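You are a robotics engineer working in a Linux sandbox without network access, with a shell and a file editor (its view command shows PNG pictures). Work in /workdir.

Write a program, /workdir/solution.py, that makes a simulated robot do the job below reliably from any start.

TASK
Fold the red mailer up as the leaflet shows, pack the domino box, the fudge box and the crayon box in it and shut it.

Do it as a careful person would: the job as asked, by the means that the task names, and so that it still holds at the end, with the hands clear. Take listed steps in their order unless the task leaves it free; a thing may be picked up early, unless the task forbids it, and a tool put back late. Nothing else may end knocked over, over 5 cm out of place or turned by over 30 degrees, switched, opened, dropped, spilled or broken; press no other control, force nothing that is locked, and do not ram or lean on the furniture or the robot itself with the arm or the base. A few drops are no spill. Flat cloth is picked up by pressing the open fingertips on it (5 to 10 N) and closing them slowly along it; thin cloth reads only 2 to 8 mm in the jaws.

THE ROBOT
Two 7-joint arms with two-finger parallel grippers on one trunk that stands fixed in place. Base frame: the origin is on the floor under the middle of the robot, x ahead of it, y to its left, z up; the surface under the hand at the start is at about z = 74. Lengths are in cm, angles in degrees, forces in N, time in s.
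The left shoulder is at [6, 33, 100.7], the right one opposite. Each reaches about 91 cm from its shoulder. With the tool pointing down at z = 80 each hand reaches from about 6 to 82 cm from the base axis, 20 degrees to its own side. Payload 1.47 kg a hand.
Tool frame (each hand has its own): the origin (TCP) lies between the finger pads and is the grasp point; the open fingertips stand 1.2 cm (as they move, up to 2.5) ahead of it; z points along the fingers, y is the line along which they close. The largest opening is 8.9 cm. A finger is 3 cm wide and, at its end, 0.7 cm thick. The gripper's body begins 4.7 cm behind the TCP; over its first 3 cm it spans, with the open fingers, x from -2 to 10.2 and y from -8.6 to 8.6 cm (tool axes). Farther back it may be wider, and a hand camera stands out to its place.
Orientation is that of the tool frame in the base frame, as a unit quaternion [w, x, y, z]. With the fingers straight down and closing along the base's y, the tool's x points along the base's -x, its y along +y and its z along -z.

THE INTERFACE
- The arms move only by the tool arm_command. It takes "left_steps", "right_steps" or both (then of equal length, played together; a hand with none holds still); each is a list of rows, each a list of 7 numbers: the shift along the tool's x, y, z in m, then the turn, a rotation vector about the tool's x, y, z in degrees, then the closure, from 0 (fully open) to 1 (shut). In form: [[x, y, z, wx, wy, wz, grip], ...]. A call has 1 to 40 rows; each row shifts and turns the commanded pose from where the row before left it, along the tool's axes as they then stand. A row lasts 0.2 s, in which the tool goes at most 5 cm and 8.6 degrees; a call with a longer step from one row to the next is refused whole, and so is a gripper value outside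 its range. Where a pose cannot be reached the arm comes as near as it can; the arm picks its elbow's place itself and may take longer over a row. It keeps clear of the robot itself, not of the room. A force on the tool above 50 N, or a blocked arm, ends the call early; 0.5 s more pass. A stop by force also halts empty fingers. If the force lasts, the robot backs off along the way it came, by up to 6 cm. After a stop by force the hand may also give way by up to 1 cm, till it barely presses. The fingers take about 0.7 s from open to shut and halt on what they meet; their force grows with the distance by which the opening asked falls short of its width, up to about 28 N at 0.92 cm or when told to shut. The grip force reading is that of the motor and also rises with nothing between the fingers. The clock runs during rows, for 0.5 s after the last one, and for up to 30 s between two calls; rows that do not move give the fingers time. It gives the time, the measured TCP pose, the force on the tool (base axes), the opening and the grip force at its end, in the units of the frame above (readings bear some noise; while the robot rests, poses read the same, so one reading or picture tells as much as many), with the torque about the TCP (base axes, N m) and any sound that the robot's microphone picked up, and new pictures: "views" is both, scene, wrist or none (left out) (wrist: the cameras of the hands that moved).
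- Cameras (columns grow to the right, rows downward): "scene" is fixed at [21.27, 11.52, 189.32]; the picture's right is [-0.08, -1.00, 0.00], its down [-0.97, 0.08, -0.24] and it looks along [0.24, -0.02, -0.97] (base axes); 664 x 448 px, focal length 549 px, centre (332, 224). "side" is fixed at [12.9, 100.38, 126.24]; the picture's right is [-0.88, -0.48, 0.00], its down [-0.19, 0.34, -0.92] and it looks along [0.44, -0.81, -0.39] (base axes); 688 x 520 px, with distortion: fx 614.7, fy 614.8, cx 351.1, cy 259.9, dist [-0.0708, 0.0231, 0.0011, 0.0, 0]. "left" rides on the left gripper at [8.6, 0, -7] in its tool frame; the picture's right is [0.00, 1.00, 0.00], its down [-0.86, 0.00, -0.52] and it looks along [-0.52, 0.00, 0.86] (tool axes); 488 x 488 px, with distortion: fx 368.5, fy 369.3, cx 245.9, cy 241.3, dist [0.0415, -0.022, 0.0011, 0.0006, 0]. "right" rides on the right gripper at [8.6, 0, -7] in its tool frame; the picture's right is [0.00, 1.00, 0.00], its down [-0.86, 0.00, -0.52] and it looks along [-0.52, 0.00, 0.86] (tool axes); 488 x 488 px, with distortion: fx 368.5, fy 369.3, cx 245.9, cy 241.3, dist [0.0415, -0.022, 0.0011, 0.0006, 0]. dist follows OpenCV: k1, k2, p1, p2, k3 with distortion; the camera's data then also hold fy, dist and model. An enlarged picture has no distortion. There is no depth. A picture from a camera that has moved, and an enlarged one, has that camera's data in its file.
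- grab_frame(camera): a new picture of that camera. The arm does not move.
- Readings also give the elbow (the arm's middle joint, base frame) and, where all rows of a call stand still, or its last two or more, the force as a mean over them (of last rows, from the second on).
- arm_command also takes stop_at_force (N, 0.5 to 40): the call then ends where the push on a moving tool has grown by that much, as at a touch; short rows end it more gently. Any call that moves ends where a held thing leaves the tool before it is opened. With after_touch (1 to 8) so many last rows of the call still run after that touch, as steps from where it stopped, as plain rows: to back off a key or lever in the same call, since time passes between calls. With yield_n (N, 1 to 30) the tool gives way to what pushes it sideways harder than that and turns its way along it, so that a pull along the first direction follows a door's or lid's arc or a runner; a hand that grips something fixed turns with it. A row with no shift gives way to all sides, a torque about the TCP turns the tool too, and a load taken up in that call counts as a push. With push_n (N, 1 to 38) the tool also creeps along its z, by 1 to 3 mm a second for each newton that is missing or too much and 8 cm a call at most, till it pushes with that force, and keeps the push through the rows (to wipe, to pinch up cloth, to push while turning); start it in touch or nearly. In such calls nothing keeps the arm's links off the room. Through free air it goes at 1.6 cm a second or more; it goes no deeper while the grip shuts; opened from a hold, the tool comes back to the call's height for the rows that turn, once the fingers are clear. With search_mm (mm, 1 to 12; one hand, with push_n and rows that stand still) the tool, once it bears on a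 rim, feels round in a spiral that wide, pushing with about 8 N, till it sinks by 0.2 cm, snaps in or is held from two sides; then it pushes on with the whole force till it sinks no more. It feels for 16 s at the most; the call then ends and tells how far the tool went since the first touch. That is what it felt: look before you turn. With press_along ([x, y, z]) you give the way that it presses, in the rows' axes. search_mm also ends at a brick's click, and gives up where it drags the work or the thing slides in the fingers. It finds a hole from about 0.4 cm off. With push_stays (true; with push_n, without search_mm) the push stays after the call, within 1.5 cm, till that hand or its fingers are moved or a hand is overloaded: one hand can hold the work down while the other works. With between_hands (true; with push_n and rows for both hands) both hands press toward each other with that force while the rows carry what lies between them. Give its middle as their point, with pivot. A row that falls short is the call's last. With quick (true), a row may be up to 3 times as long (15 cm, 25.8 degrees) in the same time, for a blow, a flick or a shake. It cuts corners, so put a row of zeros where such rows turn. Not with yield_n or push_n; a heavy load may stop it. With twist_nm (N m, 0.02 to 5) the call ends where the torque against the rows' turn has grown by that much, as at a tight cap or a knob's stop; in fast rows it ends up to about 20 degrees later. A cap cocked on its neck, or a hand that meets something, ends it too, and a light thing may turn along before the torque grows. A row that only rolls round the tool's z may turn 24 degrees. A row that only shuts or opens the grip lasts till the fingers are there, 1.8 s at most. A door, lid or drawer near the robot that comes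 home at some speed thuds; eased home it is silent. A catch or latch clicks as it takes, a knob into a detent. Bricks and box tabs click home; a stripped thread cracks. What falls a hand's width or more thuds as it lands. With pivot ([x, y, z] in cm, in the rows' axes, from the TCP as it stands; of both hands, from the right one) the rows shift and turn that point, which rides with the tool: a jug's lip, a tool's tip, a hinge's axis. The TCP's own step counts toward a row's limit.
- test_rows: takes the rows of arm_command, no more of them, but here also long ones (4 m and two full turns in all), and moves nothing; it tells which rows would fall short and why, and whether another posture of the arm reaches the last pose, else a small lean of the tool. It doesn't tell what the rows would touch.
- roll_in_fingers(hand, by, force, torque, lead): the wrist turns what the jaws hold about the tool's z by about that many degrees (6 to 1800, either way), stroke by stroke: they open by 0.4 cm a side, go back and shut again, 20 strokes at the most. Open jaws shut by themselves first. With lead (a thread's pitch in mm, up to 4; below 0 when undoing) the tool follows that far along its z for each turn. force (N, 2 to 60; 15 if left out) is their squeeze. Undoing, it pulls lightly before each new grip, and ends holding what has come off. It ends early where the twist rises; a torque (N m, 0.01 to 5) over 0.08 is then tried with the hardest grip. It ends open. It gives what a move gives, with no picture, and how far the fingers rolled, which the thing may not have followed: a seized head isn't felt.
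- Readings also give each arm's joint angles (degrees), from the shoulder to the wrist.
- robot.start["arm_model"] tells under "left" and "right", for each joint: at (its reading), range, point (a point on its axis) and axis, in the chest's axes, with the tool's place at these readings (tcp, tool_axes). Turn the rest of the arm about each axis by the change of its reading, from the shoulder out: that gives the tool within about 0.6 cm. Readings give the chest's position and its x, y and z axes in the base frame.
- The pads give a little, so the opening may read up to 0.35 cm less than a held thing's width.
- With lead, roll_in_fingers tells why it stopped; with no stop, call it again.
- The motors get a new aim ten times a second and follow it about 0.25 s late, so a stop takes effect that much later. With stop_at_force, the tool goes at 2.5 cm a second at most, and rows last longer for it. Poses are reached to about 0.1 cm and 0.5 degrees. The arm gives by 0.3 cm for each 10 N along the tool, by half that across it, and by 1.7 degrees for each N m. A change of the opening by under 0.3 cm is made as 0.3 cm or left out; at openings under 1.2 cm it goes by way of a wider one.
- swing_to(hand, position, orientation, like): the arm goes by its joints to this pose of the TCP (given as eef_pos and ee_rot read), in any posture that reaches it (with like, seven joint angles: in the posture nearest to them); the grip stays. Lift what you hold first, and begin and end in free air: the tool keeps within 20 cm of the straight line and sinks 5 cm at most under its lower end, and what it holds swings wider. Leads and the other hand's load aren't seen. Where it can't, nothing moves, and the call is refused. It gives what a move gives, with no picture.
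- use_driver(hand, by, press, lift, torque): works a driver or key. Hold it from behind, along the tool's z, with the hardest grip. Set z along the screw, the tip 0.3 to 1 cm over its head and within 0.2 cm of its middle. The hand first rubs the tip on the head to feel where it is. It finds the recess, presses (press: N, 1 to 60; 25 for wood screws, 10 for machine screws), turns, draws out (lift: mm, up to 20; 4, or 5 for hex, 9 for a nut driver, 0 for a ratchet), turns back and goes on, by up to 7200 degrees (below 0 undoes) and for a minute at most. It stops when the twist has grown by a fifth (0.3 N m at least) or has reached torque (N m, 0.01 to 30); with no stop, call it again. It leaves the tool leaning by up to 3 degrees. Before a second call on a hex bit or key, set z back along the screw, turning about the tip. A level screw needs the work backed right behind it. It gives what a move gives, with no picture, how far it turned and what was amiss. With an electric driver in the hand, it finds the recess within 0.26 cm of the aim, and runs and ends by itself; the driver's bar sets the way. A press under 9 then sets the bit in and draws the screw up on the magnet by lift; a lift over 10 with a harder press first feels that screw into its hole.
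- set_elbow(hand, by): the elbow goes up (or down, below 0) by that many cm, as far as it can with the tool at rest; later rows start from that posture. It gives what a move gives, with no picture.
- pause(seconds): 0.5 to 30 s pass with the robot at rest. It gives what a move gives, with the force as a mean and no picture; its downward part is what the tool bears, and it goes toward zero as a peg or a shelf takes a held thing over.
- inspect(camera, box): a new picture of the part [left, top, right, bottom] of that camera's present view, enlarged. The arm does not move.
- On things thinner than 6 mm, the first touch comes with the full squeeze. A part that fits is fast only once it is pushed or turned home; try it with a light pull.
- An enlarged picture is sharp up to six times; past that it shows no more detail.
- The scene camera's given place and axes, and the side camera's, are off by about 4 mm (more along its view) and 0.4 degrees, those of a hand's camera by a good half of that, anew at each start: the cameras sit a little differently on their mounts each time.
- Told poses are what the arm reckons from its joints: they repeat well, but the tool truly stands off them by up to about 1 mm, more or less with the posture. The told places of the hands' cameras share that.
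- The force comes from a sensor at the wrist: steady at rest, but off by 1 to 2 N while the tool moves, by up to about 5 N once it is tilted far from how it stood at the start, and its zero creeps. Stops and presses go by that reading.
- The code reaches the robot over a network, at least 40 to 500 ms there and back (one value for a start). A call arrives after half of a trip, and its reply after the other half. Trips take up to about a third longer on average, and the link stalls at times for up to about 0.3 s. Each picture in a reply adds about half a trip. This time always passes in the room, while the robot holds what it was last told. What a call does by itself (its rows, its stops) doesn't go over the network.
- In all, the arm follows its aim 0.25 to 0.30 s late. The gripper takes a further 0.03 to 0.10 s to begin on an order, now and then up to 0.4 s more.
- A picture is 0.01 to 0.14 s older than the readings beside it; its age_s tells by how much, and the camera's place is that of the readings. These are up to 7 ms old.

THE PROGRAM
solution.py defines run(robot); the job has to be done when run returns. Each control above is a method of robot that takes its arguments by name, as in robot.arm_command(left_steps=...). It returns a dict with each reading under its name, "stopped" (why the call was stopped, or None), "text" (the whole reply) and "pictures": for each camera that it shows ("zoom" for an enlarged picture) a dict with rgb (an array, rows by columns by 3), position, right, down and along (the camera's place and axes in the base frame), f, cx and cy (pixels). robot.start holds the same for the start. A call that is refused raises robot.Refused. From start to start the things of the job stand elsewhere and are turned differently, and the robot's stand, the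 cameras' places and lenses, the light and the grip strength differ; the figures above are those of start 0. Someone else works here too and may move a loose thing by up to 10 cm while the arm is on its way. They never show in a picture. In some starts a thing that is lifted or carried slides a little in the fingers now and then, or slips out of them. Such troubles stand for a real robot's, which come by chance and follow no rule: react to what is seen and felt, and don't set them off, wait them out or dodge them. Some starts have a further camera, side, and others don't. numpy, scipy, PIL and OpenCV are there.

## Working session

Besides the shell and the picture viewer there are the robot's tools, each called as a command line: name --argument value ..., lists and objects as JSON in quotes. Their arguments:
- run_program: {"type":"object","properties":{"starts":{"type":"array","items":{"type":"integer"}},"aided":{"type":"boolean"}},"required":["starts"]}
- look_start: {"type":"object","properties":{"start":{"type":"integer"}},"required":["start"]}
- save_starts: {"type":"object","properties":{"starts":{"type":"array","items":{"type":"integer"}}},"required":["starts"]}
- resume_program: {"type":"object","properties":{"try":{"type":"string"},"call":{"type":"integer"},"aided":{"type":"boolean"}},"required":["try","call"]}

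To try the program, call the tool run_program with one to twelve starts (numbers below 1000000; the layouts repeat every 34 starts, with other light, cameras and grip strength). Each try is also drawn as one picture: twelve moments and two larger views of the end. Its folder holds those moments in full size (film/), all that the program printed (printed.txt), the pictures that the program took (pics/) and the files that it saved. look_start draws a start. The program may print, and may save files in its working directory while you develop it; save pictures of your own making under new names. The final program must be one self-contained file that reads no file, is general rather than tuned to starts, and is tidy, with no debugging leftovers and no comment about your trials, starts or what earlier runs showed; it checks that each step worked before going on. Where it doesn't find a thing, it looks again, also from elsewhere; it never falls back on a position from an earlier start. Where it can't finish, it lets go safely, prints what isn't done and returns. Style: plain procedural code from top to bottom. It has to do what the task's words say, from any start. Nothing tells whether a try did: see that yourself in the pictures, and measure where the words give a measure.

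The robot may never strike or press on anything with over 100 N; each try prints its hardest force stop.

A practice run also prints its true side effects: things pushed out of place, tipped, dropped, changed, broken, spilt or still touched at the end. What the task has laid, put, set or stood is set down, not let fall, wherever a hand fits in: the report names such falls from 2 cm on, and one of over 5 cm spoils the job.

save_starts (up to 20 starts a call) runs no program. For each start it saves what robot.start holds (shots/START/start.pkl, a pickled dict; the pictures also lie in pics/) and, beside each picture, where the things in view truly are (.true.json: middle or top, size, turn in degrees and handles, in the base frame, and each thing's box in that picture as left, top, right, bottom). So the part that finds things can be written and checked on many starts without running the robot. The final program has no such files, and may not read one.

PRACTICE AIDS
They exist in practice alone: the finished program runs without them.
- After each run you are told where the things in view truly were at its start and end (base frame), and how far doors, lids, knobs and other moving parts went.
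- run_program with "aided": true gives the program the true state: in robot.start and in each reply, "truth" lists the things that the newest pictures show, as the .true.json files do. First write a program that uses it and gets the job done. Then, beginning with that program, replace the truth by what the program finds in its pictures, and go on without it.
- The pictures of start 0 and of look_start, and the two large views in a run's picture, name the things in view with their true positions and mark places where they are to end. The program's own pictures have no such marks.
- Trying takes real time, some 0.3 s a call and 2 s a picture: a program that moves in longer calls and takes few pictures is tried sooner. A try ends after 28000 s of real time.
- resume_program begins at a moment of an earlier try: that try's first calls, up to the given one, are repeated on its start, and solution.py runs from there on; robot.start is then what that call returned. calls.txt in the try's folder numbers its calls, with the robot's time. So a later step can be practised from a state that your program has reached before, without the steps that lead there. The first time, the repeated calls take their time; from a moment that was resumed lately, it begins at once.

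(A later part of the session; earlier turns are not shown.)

```bash
cd /workdir; cat src/7_run.py src/4_boxes.py
```

```text
# ---------------------------------------------------------------- packing and shutting

def lower_into_mailer(grasp, layer):
    """Set a held box down on what the mailer holds already. Tells whether it got there."""
    hand = grasp.hand
    above = pose(0, -0.1, 9.2, gap=job.gap[hand])
    way_in = [changed(above, x=26, y=-6, z=3), changed(above, x=19, y=-4, z=3),
              changed(above, x=16.5, y=-4), changed(above, y=-4), above]
    rest = grasp.grip[2] + CARD + layer * BOX_HEIGHT
    deepest = max(rest, 2.3)  # there the fingers' linkage meets the walls
    nudge(hand, z=2.5)
    job.place = job.mailer
    move(hand, way_in[0], step=2)
    if holds(grasp) and track_mailer():
        move(hand, *way_in[1:], changed(above, z=deepest + 1.5), step=2.5)
        if holds(grasp):
            move(hand, changed(above, z=rest - 0.6), step=0.3, touch=5)
        if holds(grasp) and measured(hand)[2] < deepest + 0.8:
            set_jaws(hand, BOXES[grasp.name][1] + 0.5)
            way_out = changed(aimed(hand), z=12)
            move(hand, way_out, changed(way_out, y=-5), changed(way_out, x=24, y=-5), step=2)
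            return True
        move(hand, *way_in[::-1], step=2)
    set_down(grasp, grasp.place)
    return False


def seen_inside(name):
    """Whether the box's colour shows in the mailer's opening, as when it has slipped in."""
    job.place = job.mailer
    travel(RIGHT, pose(20, -8, 24, roll=180), pose(0, -2, 24, pitch=15, roll=180))
    picture = hand_picture(RIGHT)
    park(RIGHT)
    colour = from_above(picture, colour_masks(picture), 3)[BOXES[name][2]]
    return colour[drawn([rectangle(-7, 7, -5, 5)], job.mailer) > 0].mean() > 0.08


def pack_box(name):
    """Put one box in the mailer. One that can't be taken from straight above is moved first."""
    layer = list(BOXES).index(name)
    for _ in range(7):
        view = survey(list(BOXES)[layer:])
        if name not in view.boxes:
            if seen_inside(name):
                return
            view.boxes.update(search_with_hands([name]))
            require(name in view.boxes, f"the {name} can't be found")
        grasp = plan_grasp(name, view.boxes)
        if grasp and grasp.upright:
            grasp = pick_up(grasp, view.boxes)
            if grasp and lower_into_mailer(grasp, layer):
                return
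        else:
            put_aside([name] if grasp else list(view.boxes), view, work_area(job.mailer))
    raise RuntimeError(f"the {name} doesn't go in")


def over_ridge(lid, tuck):
    """One fingertip on the tuck flap and the other on the lid, for these angles of the two."""
    flap = lid + tuck
    ridge = np.array([HALF_DEPTH - LID_LENGTH * sin(lid), LID_HINGE_Z + LID_LENGTH * cos(lid)])
    first = (ridge + 4 * np.array([-sin(flap), cos(flap)])
             + CARD / 2 * np.array([cos(flap), sin(flap)])
             + (np.interp(flap, (75, 105), (0.6, 0)), 0))
    on_lid = ridge + 4.7 * np.array([sin(lid), -cos(lid)]) + CARD / 2 * np.array([cos(lid), sin(lid)])
    span = on_lid - first if lid >= 40 else np.array([5, np.interp(lid, (0, 25), (1.3, 0))])
    return pose(1, *(first + span / 2 + (0, 0.3)), 15, -bearing(span), 90, np.linalg.norm(span))


def brace_mailer():
    """Push the left wall a little, to be sure where it is, then bear down on its narrow top."""
    beside = pose(8.66, 0.3, 5.5, lean=70, roll=0)
    above = changed(beside, x=7.9, y=-1, z=10)
    job.place = np.append(to_base(np.array([0.6, 0]), job.place), job.place[2])
    travel(LEFT, changed(above, x=20, y=-3, z=14), shifted(beside, x=2.5))
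    move(LEFT, beside, step=0.3)
    move(LEFT, shifted(beside, x=0.6), changed(above, x=9.3), above, step=1.5)
    move(LEFT, changed(above, z=7.4), step=0.2)
    require(measured(LEFT)[2] > 7.65, "the finger missed the left wall's top")


def shut_lid():
    """Steady the mailer with one hand; with the other steer the tuck flap in and press the lid."""
    def pressing(lid):
        return pose(0, HALF_DEPTH - 6 * sin(lid) - 2.85, LID_HINGE_Z + 6 * cos(lid) - 0.63,
                    pitch=-15, gap=6)

    survey([])
    job.place = job.mailer
    follow_mailer()
    brace_mailer()
    lid = min(job.folds["lid"], 45) - 9
    path = [over_ridge(angle, np.interp(angle, np.maximum((-50, -20, 0, 25, 40), lid),
                                        (52, 60, 72, 95, 116)))
            for angle in np.linspace(lid - 1, 60, 30)]
    travel(RIGHT, changed(path[0], x=22, z=24), changed(path[0], x=16), path[0])
    move(RIGHT, *path, step=0.6)
    move(RIGHT, *map(pressing, (66, 75, 85, 90, 92)), step=0.3)
    nudge(RIGHT, step=0.5, z=6)
    nudge(LEFT, z=5)
    park(LEFT)
    travel(RIGHT, pose(16, 0, 12, lean=65, gap=FULL_GAP))
    job.folds.update(lid=90, tuck=90)
    seen = fit_mailer(hand_picture(RIGHT), job.place)
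    if not seen or seen.folds["lid"] < 80:
        job.folds.update(lid=45, tuck=52)
        raise RuntimeError("the lid has sprung open again")


# What is done, by which function, and how often it may be tried.
STEPS = [("laying the blank ready", lay_blank_ready, 3),
         ("raising the front wall", raise_front, 1),
         ("raising the back wall", raise_back, 1),
         ("folding the ears in", stand_walls, 1),
         ("closing the left wall", close_left_side, 1),
         ("closing the right wall", close_right_side, 1),
         ("folding the lid's wings", fold_wings, 1),
         ("folding the tuck flap", crease_tuck, 1),
         *((f"packing the {name}", partial(pack_box, name), 2) for name in BOXES),
         ("shutting the lid", shut_lid, 2)]


def begin(robot):
    job.robot, job.reply = robot, robot.start
    job.place = np.array([*BEST_WORK_PLACE, FACING])
    job.aim = {hand: measured_tcp(hand) for hand in SIDE}
    job.gap = {hand: reading(hand, "finger_gap") for hand in SIDE}
    job.roll = {hand: 180 * hand + FACING for hand in SIDE}
    job.folds, job.springy = {}, {}
    job.clicks = 0


def withdraw():
    """Let go of whatever is held and take the hands clear."""
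    def release(hand):
        if aimed(hand)[2] < 25:
            let_go(hand, min(FULL_GAP, reading(hand, "finger_gap") + 1.5))

    for hand in sorted(SIDE, key=lambda hand: -aimed(hand)[0]):
        for action in (release, park):
            try:
                action(hand)
            except (RuntimeError, job.robot.Refused) as trouble:
                print(f"The {SIDE[hand]} hand is hindered: {trouble}")


def attempt(name, step):
    try:
        step()
    except (RuntimeError, job.robot.Refused) as trouble:
        print(f"Trouble while {name}: {trouble}.")
        withdraw()
        return False
    return True


def run(robot):
    begin(robot)
    for number, (name, step, tries) in enumerate(STEPS):
        if not any(attempt(name, step) for _ in range(tries)):
            print("Not done:", ", ".join(left[0] for left in STEPS[number:]))
            return
    withdraw()
    print("The mailer is folded, packed and shut.")
# ---------------------------------------------------------------- handling the boxes

def clear_of_mailer(hand, at, place):
    """Whether the open gripper stays off the folded mailer."""
    if not job.folds or np.linalg.norm(place[:2] - job.mailer[:2]) > 30:
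        return True
    position, axes = tcp_of(hand, at, place)
    points = np.vstack([along_edges(solid) for solid in mailer_solids(job.mailer, job.folds)])
    x, y, z = ((points - position) @ axes).T
    in_fingers = (abs(x) < 2.5) & (abs(y) < np.minimum(9, at[6] / 2 + 3 - 0.8 * z))
    in_body = (z < -4.5) & (x > -4.5) & (x < 11) & (abs(y) < 5.5)
    return not (in_fingers | in_body).any()


def plan_grasp(name, boxes, hands=tuple(SIDE)):
    """The plainest grasp across a box's width that is in reach and clear of other things."""
    width = BOXES[name][1]
    others = np.vstack([to_base(along_edges(box_outline(other), 0.5), place)
                        for other, place in boxes.items() if other != name] + [[[0, 0]]])
    best = None
    for lean, skew, pitch, offset, hand, flip in itertools.product(
            (0, 15, 25, 35, 45, 52), (0, -12, 12, -24, 24), (0, -6, 6), (0, -2.5, 2.5),
            hands, (0, 180)):
        yaw = wrapped(boxes[name][2] + flip + skew, FACING - 70 * hand)
        wrist_turn = abs(yaw - FACING + 70 * hand)
        detour = lean / 10 + abs(skew) / 6 + abs(pitch) / 2 + abs(offset)
        cost = detour + wrist_turn / 200 + abs(boxes[name][1] + 33 * hand) / 60
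        if wrist_turn > 115 or (best and cost > best.cost):
            continue
        place = np.append(to_base(np.array([offset, 0]), boxes[name]), yaw)
        z = 0.4 + 1.4 * sin(lean) + (width / 2 + 0.6) * abs(sin(pitch))
        grip = pose(0, 0, z, lean, pitch, 90, width)
        beside = np.abs(from_base(others, place))
        gap = min([8.5, *(2 * (beside[beside[:, 0] < 2.2 + lean / 30, 1] - 1.6))])
        reach = min(spare_reach(hand, drawn_back(grip, distance), place) for distance in (0, 22))
        cost += 3 * max(0, 2 - reach)
        if (reach > 0.4 and gap > (width + 3 * abs(sin(skew))) / cos(skew) + 1.2
                and (not best or cost < best.cost)
                and clear_of_mailer(hand, with_jaws(grip, gap), place)):
            best = SimpleNamespace(name=name, hand=hand, place=place, grip=grip, cost=cost,
                                   opened=with_jaws(grip, gap), upright=detour == 0)
    return best


def holds(grasp):
    """Whether the jaws stand at the box's width; a slanted grasp may leave it a little askew."""
    extra = reading(grasp.hand, "finger_gap") - BOXES[grasp.name][1]
    return -0.55 < extra < (0.35 if grasp.upright else 1.1)


def pick_up(grasp, boxes):
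    """Take a close look at a box and grip it. Returns the grasp made, or None if it failed."""
    name, hand = grasp.name, grasp.hand
    job.place = grasp.place
    travel(hand, drawn_back(grasp.opened, 22), drawn_back(grasp.opened, 10))
    seen = find_boxes(hand_picture(hand), [name])
    if seen and np.linalg.norm(seen[name][:2] - boxes[name][:2]) < 4:
        grasp = plan_grasp(name, {**boxes, **seen}, [hand])
        if grasp:
            job.place = grasp.place
            move(hand, drawn_back(grasp.opened, 5))
            if not move(hand, grasp.opened, step=0.5, touch=8):
                set_jaws(hand, BOXES[name][1] - 1.2)
                if holds(grasp):
                    return grasp
            let_go(hand, grasp.opened[6])
    park(hand)
    return None


def set_down(grasp, place):
    """Carry a held box to a place on the table, just above the other boxes, and let go of it."""
    hand = grasp.hand
    move(hand, changed(aimed(hand), z=max(aimed(hand)[2], grasp.grip[2] + 2.3)), step=1)
    if holds(grasp):
        move_hands([hand], [(place, aimed(hand))], step=2)
    if holds(grasp):
        move(hand, with_jaws(grasp.grip, job.gap[hand]), step=0.4, touch=6)
    let_go(hand, BOXES[grasp.name][1] + 2)
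    park(hand)


def free_spot(grasp, view, busy):
    """Where the hand can put a box so that it is out of the way and easy to take again."""
    points, hand = map_points(), grasp.hand
    others = sum((drawn([box_outline(name)], place) for name, place in view.boxes.items()
                  if name != grasp.name), np.zeros(MAP_SHAPE))
    blocked = np.float32((view.room < 2.5) | (distance_from(busy) < 1.5)
                         | (distance_from(others) < 5))
    stretch = np.linalg.norm(points - shoulder(hand)[:2], axis=-1)
    handy = (stretch > 30) & (stretch < 63) & (points[..., 1] * hand < -12)
    score = (np.minimum(view.room, 8) - 0.3 * np.linalg.norm(points - (50, -40 * hand), axis=-1)
             - 1e3 * ~handy)
    outline = box_outline(grasp.name) + [from_base(view.boxes[grasp.name][:2], grasp.place)[0], 0]
    yaws = [FACING - 90 * hand, FACING]
    value, spot = best_place([score - 1e4 * mean_under(blocked, stencil([outline], yaw, 10))
                              for yaw in yaws], yaws)
    require(value > -500, f"there is no room to put the {grasp.name} aside")
    return spot


def put_aside(names, view, busy):
    """Move the easiest of the named boxes to a free spot."""
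    grasps = [grasp for grasp in (plan_grasp(name, view.boxes) for name in names) if grasp]
    require(grasps, f"the {names[0]} is out of reach")
    grasp = min(grasps, key=lambda candidate: candidate.cost)
    free_spot(grasp, view, busy)
    grasp = pick_up(grasp, view.boxes)
    if grasp:
        set_down(grasp, free_spot(grasp, view, busy))


def work_area(place):
    """The part of the table over which the hands pass low while they fold the mailer."""
    return drawn([rectangle(-31, 31, -14, 13), rectangle(-29, 17, 13, 31)], place)
```

```bash
cd /workdir; cat src/1_model.py src/2_motion.py
```

```text
"""Fold the red mailer, pack the domino, fudge and crayon boxes in it and shut it.

Lengths are in cm, angles in degrees. A "place" is (x, y, yaw) of a frame on the table. The
mailer's frame lies under the middle of its floor, x to its right side, y toward its lid.
A hand's "pose" is (x, y, z, lean, pitch, roll, gap) of the point between its fingertips in the
frame job.place, mirrored for the left hand, so that x always counts toward the hand's own side.
Lean tips the gripper's body toward +x and pitch toward +y. The hand's camera is on the +y side
at roll 0, on the -x side at 90 and on the -y side at 180.
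"""
import itertools
import re
from functools import partial
from types import SimpleNamespace

import cv2
import numpy as np
from scipy.optimize import least_squares
from scipy.spatial.transform import Rotation

LEFT, RIGHT = -1, 1
SIDE = {LEFT: "left", RIGHT: "right"}
POSE_FIELDS = ("x", "y", "z", "lean", "pitch", "roll", "gap")
TABLE_Z = 74.0
FULL_GAP = 8.88
FACING = -90.0  # yaw of the mailer with its front wall toward the robot
ROBOT_STAND_X = 18.0
BEST_WORK_PLACE = (47.0, 0.0)
OVERHANG = 2.4  # of the front wall beyond the table's edge, to get a finger under it
MOST_OVERHANG = 5.5  # a flap that is wholly off the table droops and catches on the edge
UPRIGHT_ELBOW = [-21, -14, -9, 123, -2, 70, -110]

# The table is mapped from above, MAP_SCALE pixels to the cm, rows along x, columns along y.
MAP_CORNER = np.array([5.0, -85.0])
MAP_SHAPE = (240, 350)
MAP_SCALE = 2
OUTLINE_MARGIN = 4  # pixels; it keeps an outline from being matched to an inner crease

BOXES = {"domino box": (11.5, 5.2, "green"),
         "fudge box": (10.5, 4.4, "blue"),
         "crayon box": (9.5, 5.0, "yellow")}
BOX_HEIGHT = 1.6

# The mailer, measured to the middle of the card.
CARD = 0.3
LOOSE, HELD = 35, 5  # how far a crease may stand off the angle that is expected
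HALF_WIDTH, HALF_DEPTH = 8.32, 5.15
FRONT_HEIGHT, LID_HINGE_Z, LID_LENGTH, SIDE_LENGTH = 7.28, 7.47, 9.95, 15.3
EAR = [(8, 5.45), (12.25, 5.45), (12.68, 5.87), (12.68, 10.65), (10.2, 12.1), (8.15, 12.2)]
WING = [(7.2, 12.67), (8.2, 12.8), (9.24, 13.1), (10.2, 13.6), (11.3, 14.4), (12.54, 15.65),
        (13.55, 16.95), (13.55, 19.5), (7.2, 21.77)]
TUCK = [(6.72, 22.42), (6.7, 26.9), (6.55, 27.7), (6.12, 28.38), (5.4, 28.9), (4.4, 29.1)]

job = SimpleNamespace()


# ---------------------------------------------------------------- geometry

def cos(angle):
    return np.cos(np.radians(angle))


def sin(angle):
    return np.sin(np.radians(angle))


def bearing(vector):
    return np.degrees(np.arctan2(vector[1], vector[0]))


def wrapped(angle, near=0.0):
    """The same angle, within half a turn of `near`."""
    return near + (angle - near + 180) % 360 - 180


def yaw_matrix(yaw):
    return np.array([[cos(yaw), -sin(yaw), 0], [sin(yaw), cos(yaw), 0], [0, 0, 1]])


def to_base(points, place):
    """Points of a frame on the table, with or without z, in the robot's base frame."""
    n = np.shape(points)[-1]
    return points @ yaw_matrix(place[2])[:n, :n].T + [place[0], place[1], TABLE_Z][:n]


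def from_base(points, place):
    n = np.shape(points)[-1]
    return np.subtract(points, [place[0], place[1], TABLE_Z][:n]) @ yaw_matrix(place[2])[:n, :n]


def rectangle(x0, x1, y0, y1):
    return np.array([(x0, y0), (x1, y0), (x1, y1), (x0, y1)], float)


def along_edges(polygon, step=2.0):
    corners = np.array(polygon, float)
    return np.vstack([np.linspace(a, b, int(np.linalg.norm(b - a) / step) + 1, endpoint=False)
                      for a, b in zip(corners, np.roll(corners, -1, axis=0))])


def prism(polygon, z0, z1):
    return np.array([(x, y, z) for z in (z0, z1) for x, y in polygon])


def mailer_panels():
    """name: (panel it hangs on, a point of the crease, the crease's axis, outline when flat)"""
    def symmetric(half):
        return half + [(-x, y) for x, y in reversed(half)]

    panels = {"floor": (None, (0, 0), (1, 0), symmetric([(8.32, -5.15), (8.32, 5.15)])),
              "front": ("floor", (0, -5.15), (-1, 0), symmetric([(8, -5.15), (8, -12.43)])),
              "back": ("floor", (0, 5.15), (1, 0), symmetric([(8, 5.15), (8, 12.47)])),
              "lid": ("back", (0, 12.47), (1, 0), symmetric([(7.2, 12.47), (7.2, 22.42)])),
              "tuck": ("lid", (0, 22.42), (1, 0), symmetric(TUCK))}
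    for sign, side in SIDE.items():
        flaps = [("front ear", "front", [(x, -y) for x, y in EAR]),
                 ("back ear", "back", EAR),
                 ("wing", "lid", WING),
                 ("outer", "floor", rectangle(8.32, 15.62, -5.3, 5.3)),
                 ("top", f"{side} outer", rectangle(15.62, 16.31, -4.9, 4.9)),
                 ("inner", f"{side} top",
                  [(16.31, -4.87), (23.33, -4.55), (23.33, 4.55), (16.31, 4.87)])]
        for name, parent, outline in flaps:
            panels[f"{side} {name}"] = (parent, (sign * outline[0][0], 0), (0, -sign),
                                        [(sign * x, y) for x, y in outline])
    return panels


PANELS = mailer_panels()
BLANK = [np.array(panel[3]) for panel in PANELS.values()]


def mailer_solids(place, folds):
    """The corners of every panel in the base frame, with the creases at the given angles."""
    frames = {None: (np.eye(3), np.array([0, 0, CARD / 2]))}
    solids = []
    for name, (parent, point, axis, outline) in PANELS.items():
        turn, shift = frames[parent]
        fold = cv2.Rodrigues(np.append(axis, 0) * np.radians(folds.get(name, 0)))[0]
        point = np.append(point, 0)
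        turn, shift = frames[name] = turn @ fold, shift + turn @ (point - fold @ point)
        solids.append(to_base(prism(outline, -CARD / 2, CARD / 2) @ turn.T + shift, place))
    return solids


def box_outline(name, margin=0.0):
    half_length, half_width = BOXES[name][0] / 2 + margin, BOXES[name][1] / 2 + margin
    return rectangle(-half_length, half_length, -half_width, half_width)


def require(condition, trouble):
    if not condition:
        raise RuntimeError(trouble)


# ---------------------------------------------------------------- moving the hands

def pose(x, y, z, lean=0, pitch=0, roll=90, gap=0):
    return np.array([x, y, z, lean, pitch, roll, gap], float)


def changed(old, **fields):
    return np.array([fields.get(name, value) for name, value in zip(POSE_FIELDS, old)], float)


def shifted(old, **fields):
    return old + [fields.get(name, 0) for name in POSE_FIELDS]


def mirrored(hand, own):
    return own * [hand, 1, 1, hand, 1, hand, 1]


def tool_axes(at):
    tilt = Rotation.from_euler("XYZ", [-at[4], at[3], at[5]], degrees=True).as_matrix()
    return tilt[:, [1, 0, 2]] * [1, 1, -1]


def tool_angles(axes, roll_near):
    """Lean, pitch and roll of a tool with these axes."""
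    x, y, z = Rotation.from_matrix(axes[:, [1, 0, 2]] * [1, 1, -1]).as_euler("XYZ", degrees=True)
    return y, -x, wrapped(z, roll_near)


def tip_length(gap):
    """How far the fingertips stand ahead of the TCP: they swing on an arc as they close."""
    return 5.5 * sin(98.55 - 48.7 * gap / FULL_GAP) - 2.99


def with_jaws(at, gap):
    """The pose that results when only the jaws move."""
    tips = at[:3] + tool_axes(at)[:, 2] * (tip_length(gap) - tip_length(at[6]))
    return pose(*tips, *at[3:6], gap)


def drawn_back(at, distance):
    """The pose with the fingers drawn back along their length."""
    return pose(*(at[:3] - distance * tool_axes(at)[:, 2]), *at[3:])


def tcp_of(hand, at, place):
    at = mirrored(hand, at)
    axes = yaw_matrix(place[2]) @ tool_axes(at)
    return to_base(at[:3], place) - axes[:, 2] * tip_length(at[6]), axes


def pose_of(hand, position, axes, gap):
    tips = from_base(position + axes[:, 2] * tip_length(gap), job.place)
    angles = tool_angles(yaw_matrix(-job.place[2]) @ axes, job.roll[hand] - job.place[2])
    return mirrored(hand, pose(*tips, *angles, gap))


def reading(hand, name):
    return job.reply[f"{SIDE[hand]}_{name}"]


def measured_tcp(hand):
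    return (np.array(reading(hand, "eef_pos"), float),
            Rotation.from_quat(np.roll(reading(hand, "ee_rot"), -1)).as_matrix())


def measured(hand):
    return pose_of(hand, *measured_tcp(hand), reading(hand, "finger_gap"))


def aimed(hand):
    return pose_of(hand, *job.aim[hand], job.gap[hand])


def shoulder(hand):
    return np.array([6.0, -33.0 * hand, 100.7])


def spare_reach(hand, at, place):
    """How much farther the arm could stretch with the hand at this pose."""
    position, axes = tcp_of(hand, at, place)
    arm = position - shoulder(hand)
    along = arm @ axes[:, 2]
    across = np.linalg.norm(arm - along * axes[:, 2])
    return 64.3 - np.hypot(along - 25.5, across - 7.6)


def row_to(hand, at, place):
    """The row of arm_command that takes the hand's aim to this pose."""
    (old_position, old_axes), (position, axes) = job.aim[hand], tcp_of(hand, at, place)
    job.aim[hand], job.gap[hand], job.roll[hand] = (position, axes), at[6], hand * at[5] + place[2]
    turn = Rotation.from_matrix(old_axes.T @ axes).as_rotvec(degrees=True)
    closure = np.clip(1 - at[6] / FULL_GAP, 0, 1)
    return np.r_[(position - old_position) @ old_axes / 100, turn, closure].tolist()


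def move_hands(hands, stations, step=3.0, touch=None):
    """Go through stations of (place, a pose for each hand) in rows of at most `step` cm.

    With `touch` (N) the move ends where it meets that force, and then returns True.
    """
    path = [np.concatenate([job.place] + [aimed(hand) for hand in hands])]
    for station in stations:
        goal = np.concatenate(station)
        frame, poses = (goal - path[-1])[:3], (goal - path[-1])[3:].reshape(-1, 7)
        way = (np.linalg.norm(poses[:, :3], axis=1).max() + np.linalg.norm(frame[:2])
               + 0.3 * abs(frame[2]))
        turn = np.abs(poses[:, 3:6]).sum(axis=1).max() + abs(frame[2])
        path.extend(np.linspace(path[-1], goal, int(max(way / step, turn / 8)) + 2)[1:])
    path = path[1:]
    options = {"stop_at_force": touch} if touch else {}
    restarts = 0
    while path:
        rows = {f"{SIDE[hand]}_steps": [row_to(hand, point[3 + 7 * i:10 + 7 * i], point[:3])
                                        for point in path[:40]] for i, hand in enumerate(hands)}
        job.reply = job.robot.arm_command(**rows, **options)
        text = job.reply["text"]
        job.clicks += len(re.findall(r"heard:.*click", text))
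        cut = re.search(r"(?:stopped in|out of reach.*?) rows? (\d+)", text)
        done = int(cut.group(1)) if cut else min(40, len(path))
        last = path[done - 1]
        job.place = last[:3]
        if cut or job.reply["stopped"]:
            for i, hand in enumerate(hands):
                job.aim[hand], job.roll[hand] = measured_tcp(hand), hand * last[8 + 7 * i] + last[2]
            if touch and "as much as was asked" in text:
                return True
            restarts += 1
            require("left the tool" in text and restarts < 4,
                    job.reply["stopped"] or "a pose is out of the arm's reach")
            done -= 1
        path = path[done:]
    return False


def move(hand, *poses, step=3.0, touch=None):
    return move_hands([hand], [(job.place, at) for at in poses], step, touch)


def nudge(hand, step=1.0, **fields):
    move(hand, shifted(aimed(hand), **fields), step=step)


def swing(hand, at, place, like):
    position, axes = tcp_of(hand, changed(at, gap=job.gap[hand]), place)
    job.reply = job.robot.swing_to(
        hand=SIDE[hand], position=position.tolist(), like=list(like),
        orientation=np.roll(Rotation.from_matrix(axes).as_quat(), 1).tolist())
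    job.aim[hand], job.roll[hand] = (position, axes), hand * at[5] + place[2]


def settle(hand):
    """Rows are relative, so in free air take out whatever error they have gathered."""
    error = np.abs(measured(hand) - aimed(hand))
    if error[:3].max() > 0.15 or error[3:6].max() > 0.6:
        swing(hand, aimed(hand), job.place, reading(hand, "joint angles"))


def travel(hand, *poses):
    """Move through free air."""
    move(hand, *poses)
    settle(hand)


def park(*hands):
    """Take free hands up and back beside the robot, out of the scene camera's way."""
    for hand in hands:
        if aimed(hand)[2] < 18:
            move(hand, changed(aimed(hand), z=18))
        swing(hand, pose(58, 0, 26), (24, 0, FACING), UPRIGHT_ELBOW)


def set_jaws(hand, gap):
    """Move the jaws alone and return the opening that they reach."""
    move(hand, with_jaws(aimed(hand), gap))
    return reading(hand, "finger_gap")


def pinch(hand, part, bear_down=0.3):
    """Shut the jaws on a part of the mailer; bearing down steadies it on the table."""
    require(set_jaws(hand, 0) > 0.12, f"the fingers missed the {part}")
    nudge(hand, z=-bear_down)


def hold_down(hand, at, depth):
    """Press the card to the table with the closed fingertips."""
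    z = CARD + np.abs(tool_axes(at)[2, :2]) @ (1.45, 0.55)
    travel(hand, changed(at, z=z + 3))
    move(hand, changed(at, z=z - depth), step=0.4)


def let_go(hand, gap=3.0):
    set_jaws(hand, gap)
    travel(hand, drawn_back(aimed(hand), 9))
```

```bash
cd /workdir; sed -n '286,305p' runs/058_start2/calls.txt | cut -c1-420; ls runs/058_start2 runs/058_start2/pics | head -120; cat runs/058_start2/printed.txt | tail -20
```

```text
286 696.1 s arm_command
287 699.1 s arm_command
288 700.6 s arm_command
289 702.1 s arm_command
290 704.8 s arm_command
291 705.1 s inspect
292 709.8 s arm_command
293 711.8 s arm_command
294 717.3 s arm_command
295 718.4 s arm_command
296 723.5 s arm_command
297 725.0 s arm_command
298 733.9 s arm_command
299 739.8 s arm_command
300 741.3 s arm_command
301 743.0 s arm_command
302 744.4 s arm_command
303 746.9 s swing_to
304 748.1 s swing_to
305 750.0 s swing_to
runs/058_start2:
calls.txt
ck_1.pkl
ck_10.pkl
ck_2.pkl
ck_3.pkl
ck_4.pkl
ck_5.pkl
ck_6.pkl
ck_7.pkl
ck_8.pkl
ck_9.pkl
film
film.png
log.txt
pics
printed.txt
solution.py

runs/058_start2/pics:
000_left.json
000_left.png
000_right.json
000_right.png
000_scene.json
000_scene.png
000_side.json
000_side.png
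004_scene.json
004_scene.png
005_zoom.json
005_zoom.png
008_left.json
008_left.png
011_left.json
011_left.png
013_zoom.json
013_zoom.png
017_scene.json
017_scene.png
018_zoom.json
018_zoom.png
021_right.json
021_right.png
038_scene.json
038_scene.png
039_zoom.json
039_zoom.png
042_left.json
042_left.png
059_scene.json
059_scene.png
060_zoom.json
060_zoom.png
065_zoom.json
065_zoom.png
068_zoom.json
068_zoom.png
083_zoom.json
083_zoom.png
093_zoom.json
093_zoom.png
103_zoom.json
103_zoom.png
119_zoom.json
119_zoom.png
126_zoom.json
126_zoom.png
136_zoom.json
136_zoom.png
152_zoom.json
152_zoom.png
166_zoom.json
166_zoom.png
209_zoom.json
209_zoom.png
231_zoom.json
231_zoom.png
243_zoom.json
243_zoom.png
249_zoom.json
249_zoom.png
272_zoom.json
272_zoom.png
275_scene.json
275_scene.png
276_zoom.json
276_zoom.png
278_right.json
278_right.png
284_zoom.json
284_zoom.png
293_scene.json
293_scene.png
294_zoom.json
294_zoom.png
296_left.json
296_left.png
302_zoom.json
302_zoom.png
311_scene.json
311_scene.png
312_zoom.json
312_zoom.png
314_right.json
314_right.png
328_scene.json
328_scene.png
329_zoom.json
329_zoom.png
331_right.json
331_right.png
337_zoom.json
337_zoom.png
353_scene.json
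353_scene.png
354_zoom.json
354_zoom.png
356_right.json
356_right.png
Trouble while packing the crayon box: the crayon box can't be found.
Trouble while packing the crayon box: the crayon box can't be found.
Not done: packing the crayon box, shutting the lid
```

```bash
cd /workdir; for d in runs/05[058]_start* runs/049_start*; do echo -n "$d: "; grep -E "lower_into.*as much as was asked" $d/log.txt | sed -E 's/.*\|([lr]\[[^]]*\]) *(g[0-9.]+).*/\1 \2/' | tr '\n' ' '; echo; done; sed -n '1,80p' dev/suffix.py
```

```text
runs/050_start1: r[-0.  -0.1  2.1] g5.2 l[-0.  -0.1  2.9] g4.4 r[-0.1 -0.1  3.9] g4.9 
runs/050_start17: r[-0.1 -0.1  2.1] g5.2 l[-0.1 -0.1  2.3] g4.4 r[-0.1 -0.1  3.9] g4.9 
runs/050_start18: r[-0.1 -0.1  2.2] g5.2 l[-0.1 -0.2  2.3] g4.4 r[-0.  -0.1  4. ] g4.9 
runs/050_start24: r[-0.  -0.1  2.2] g5.2 l[-0.1 -0.1  2.3] g4.4 l[ 0.1 -0.2  4.2] g4.9 
runs/050_start26: r[-0.1 -0.1  2.8] g5.2 l[-0.1 -0.   2.3] g4.4 r[-0.   0.1  3.9] g4.9 
runs/050_start27: 
runs/055_start1: r[-0.   0.   2.2] g5.2 l[ 0.  -0.1  2.3] g4.4 r[-0.  -0.1  4. ] g4.9 
runs/055_start13: 
runs/055_start17: 
runs/055_start26: r[-0.1  0.   2.4] g5.2 l[-0.  -0.1  2.3] g4.4 r[-0.  0.  4.] g5.0 
runs/055_start27: 
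runs/055_start5: r[-0.  -0.1  2.2] g5.2 l[-0.  -0.1  2.3] g4.4 r[-0.  -0.1  4. ] g4.9 
runs/058_start13: r[ 0.  -0.   2.2] g5.2 l[-0.  -0.   2.3] g4.4 r[ 0.  -0.2  4. ] g4.9 
runs/058_start17: r[ 0.  -0.1  2.2] g5.2 l[-0.  -0.1  2.3] g4.4 r[-0.  -0.1  3.9] g4.9 
runs/058_start2: r[-0.1 -0.   2.1] g5.2 l[0.  0.  2.3] g4.4 r[-0.1  0.   4.7] g4.9 
runs/058_start22: r[-0.  -0.1  2.1] g5.2 l[-0.  -0.   2.3] g4.4 r[-0.  0.  4.] g4.9 
runs/058_start33: r[-0.  -0.   2.2] g5.2 l[ 0.  -0.1  2.3] g4.4 r[-0. -0.  4.] g4.9 
runs/058_start4: r[-0.  -0.1  2.2] g5.2 l[-0.  -0.1  2.3] g4.4 r[-0.  -0.1  3.9] g4.9 
runs/049_start1: 
runs/049_start17: 
runs/049_start18: 
runs/049_start21: r[ 0.  -0.1  2.2] g5.2 l[ 0.  -0.1  2.3] g4.4 r[-0.  -0.1  3.9] g4.9 
runs/049_start24: 
runs/049_start29: r[ 0.  -0.1  2.2] g5.2 l[-0.  -0.1  2.3] g4.4 r[-0.  -0.1  3.9] g4.9 


# ======== DEV
import pickle as _pk, base64 as _b64, sys as _sys, traceback as _tb
np.set_printoptions(precision=1,suppress=True,linewidth=200)
_D={'n':0,'T':{},'A':{}}
_AB={'front wall':'F','back wall':'B','lid':'L','tuck flap':'T','right front ear':'rfe','left front ear':'lfe','right back ear':'rbe','left back ear':'lbe','right outer wall':'rO','right wall top':'rT','right inner wall':'rI','left outer wall':'lO','left wall top':'lT','left inner wall':'lI','right lid wing':'rW','left lid wing':'lW'}
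_LOG=open('log.txt','w',buffering=1)
def _log(*a): print(_D['n'],*a,file=_LOG)
def _where():
    return '>'.join('%s:%d'%(f.name[:12],f.lineno) for f in [f for f in _tb.extract_stack() if 'solution' in f.filename and f.name[0] not in '_<' and f.name not in('run','move','move_hands','travel','nudge','swing','follow_mailer','set_jaws','settle','track_mailer','scene_picture')][-2:])
def _true_place():
    T=_D['T'];m=T.get('red mailer')
    if not m: return None
    yaw=m['yaw'];a,b=T.get('red mailer right outer wall'),T.get('red mailer left outer wall')
    if a and b: yaw=bearing(np.subtract(a['pivot'],b['pivot']))
    return np.array([*m['centre'][:2],yaw])
def _state():
    T=_D['T'];s='';p=_true_place()
    if p is not None:
        d=from_base(p[:2],job.place);y=wrapped(2*(p[2]-job.place[2]))/2;t=T['red mailer']['tilt']
        if (np.abs(d).max()>.15 or abs(y)>.9 or t) and np.abs(d).max()<12: s='M%s %.0f t%s '%(d,y,t)
    A={a:T['red mailer '+n]['now'] for n,a in _AB.items() if 'red mailer '+n in T}
    ch={k:v for k,v in A.items() if abs(v-_D['A'].get(k,0))>1.4};_D['A'].update(ch)
    return s+' '.join('%s%.0f'%kv for kv in ch.items())
class _Robot:
    def __init__(s,r): s._r=r;s.start=r.start;s.Refused=r.Refused
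    def __getattr__(s,name):
        def _f(**kw):
            try: r=getattr(s._r,name)(**kw)
            except s.Refused as e: _log('REFUSED',name,_where(),e);raise
            _D['n']+=1
            if r.get('truth'): _D['T']={t['name']:t for t in r['truth']}
            if name in('arm_command','swing_to'):
                job.reply=r;hs=[h for h in SIDE if SIDE[h]+'_steps' in kw or kw.get('hand')==SIDE[h]]
                _D['last']=(hs,name,[l[:150] for l in r['text'].split('\n') if (not l.startswith(('left','right','t:','chest','stops so')) or 'reach' in l)])
            return r
        return _f
def _line():
    hs,name,extra=_D['last']
    _log(_where(),'SW'*(name=='swing_to'),*['|%s%s g%.1f F%s%s'%(SIDE[h][0],measured(h)[:3] if measured(h)[2]>.45 else measured(h)[:3].round(2).tolist(),measured(h)[6],np.round(np.array(reading(h,'wrist_force'))@yaw_matrix(job.place[2])*[h,1,1]).astype(int),
        ' J%s'%np.round(reading(h,'joint angles')).astype(int) if np.abs(reading(h,'joint angles')).max()>165 else '') for h in hs],_state(),*extra)
def _wrap(name,after):
    f=globals()[name]
    def _g(*a,**k):
        r=None
        try: r=f(*a,**k);return r
        finally: after(r,*a,**k)
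    globals()[name]=_g
_wrap('move_hands',lambda r,*a,**k:_line());_wrap('swing',lambda r,*a,**k:_line())
def _fo(r,picture,pixels,solids_at,guess,leeway):
    if r is None: return
    p=_true_place();e=''
    if p is not None and np.linalg.norm(p[:2]-r[0][:2])<6: e='err%s %.1f'%(from_base(r[0][:2],p).round(2).tolist(),wrapped(r[0][2]-p[2]))
    _log('  fit',r[0],'len%.0f sh%.2f'%r[1:],e)
_wrap('fit_outline',_fo)
def _fb(r,picture,names):
    if names and r is not None: _log('  boxes',*['%s%s%s'%(n[0],p,'err%s'%np.r_[p[:2]-_D['T'][n]['centre'][:2],wrapped(2*(p[2]-_D['T'][n]['yaw']))/2] if n in _D['T'] else '') for n,p in r.items()],'MISSING'*(len(r)<len(names)))
_wrap('find_boxes',_fb)
_wrap('plan_route',lambda r,view:r and _log('  route edge %.1f'%view.edge,r[0][[0,8,-9,-1]].tolist().__class__ and r[0][[0,8,-9,-1]].ravel(),'work',r[1]))
def _req(r,c,t):
    if not c: _log('FAIL',t)
_wrap('require',_req)
def _stage(i,f):
    def _g():
        if i>=_UNTIL: _sys.exit(0)
        _log('=====',getattr(f,'__name__','pack'));f()
        d={k:v for k,v in vars(job).items() if k not in('robot','reply')}
        d['scene']=dict(d['scene'],rgb=np.zeros(d['scene']['rgb'].shape[:2]+(0,)))
        _pk.dump((d,_D['n'],_D['A']),open('ck_%d.pkl'%(i+1),'wb'));_log('CK',i+1,'t',job.reply.get('t'))
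    return _g
_begin=begin
def begin(robot):
    _begin(_Robot(robot))
    if _CK: d,_D['n'],_D['A']=_pk.loads(_b64.b64decode(_CK));vars(job).update(d)
    STEPS[:]=[(n,_stage(i,f),k) for i,(n,f,k) in enumerate(STEPS)][_FROM:]
```

```bash
cd /workdir; grep -nE "^(28[7-9]|29[0-9]|300) " runs/058_start2/log.txt | cut -c1-520
```

```text
334:287 pack_box:1226>pick_up:748  |r[-0.  -0.   1.3] g8.5 F[ 0 -1  0] 
335:288 pack_box:1226>pick_up:749  |r[-0.   0.   0.5] g4.9 F[0 0 1] 
336:289 pack_box:1227>lower_into_m:1187  |r[-0.   0.   2.9] g4.9 F[ 0 -1 -1] 
337:290 pack_box:1227>lower_into_m:1189  |r[26.1 -6.   3.2] g4.9 F[0 0 0] 
338:291   fit [  48.1    0.5  -92.6 -109.9  106.1] len76 sh0.96 err[0.0, 0.0] -0.6
339:292 pack_box:1227>lower_into_m:1191  |r[-0.  -0.1  5.6] g4.9 F[ 0 -1 -1] 
340:293 pack_box:1227>lower_into_m:1193  |r[-0.1  0.   4.7] g4.9 F[ 0 -1  1]  stopped in row 6 (right hand): the force on the tool changed by as much as was asked; the commanded pose now lies on the row's line, as far along as t
341:294 pack_box:1227>lower_into_m:1199  |r[26.1 -6.1  3.2] g4.9 F[ 0 -1  0] 
342:295 lower_into_m:1200>set_down:760  |r[26.1 -6.1  3.2] g4.9 F[ 0 -1 -1] 
343:296 lower_into_m:1200>set_down:762  |r[26.1 -6.3  3.4] g4.9 F[ 0  0 -1] 
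344:299 lower_into_m:1200>set_down:764  |r[0.11, 0.08, 0.32] g3.8 F[ 0 -1  0] 
345:300 set_down:765>let_go:347  |r[0.1 0.1 0.9] g7.0 F[ 0 -1  0] 
```

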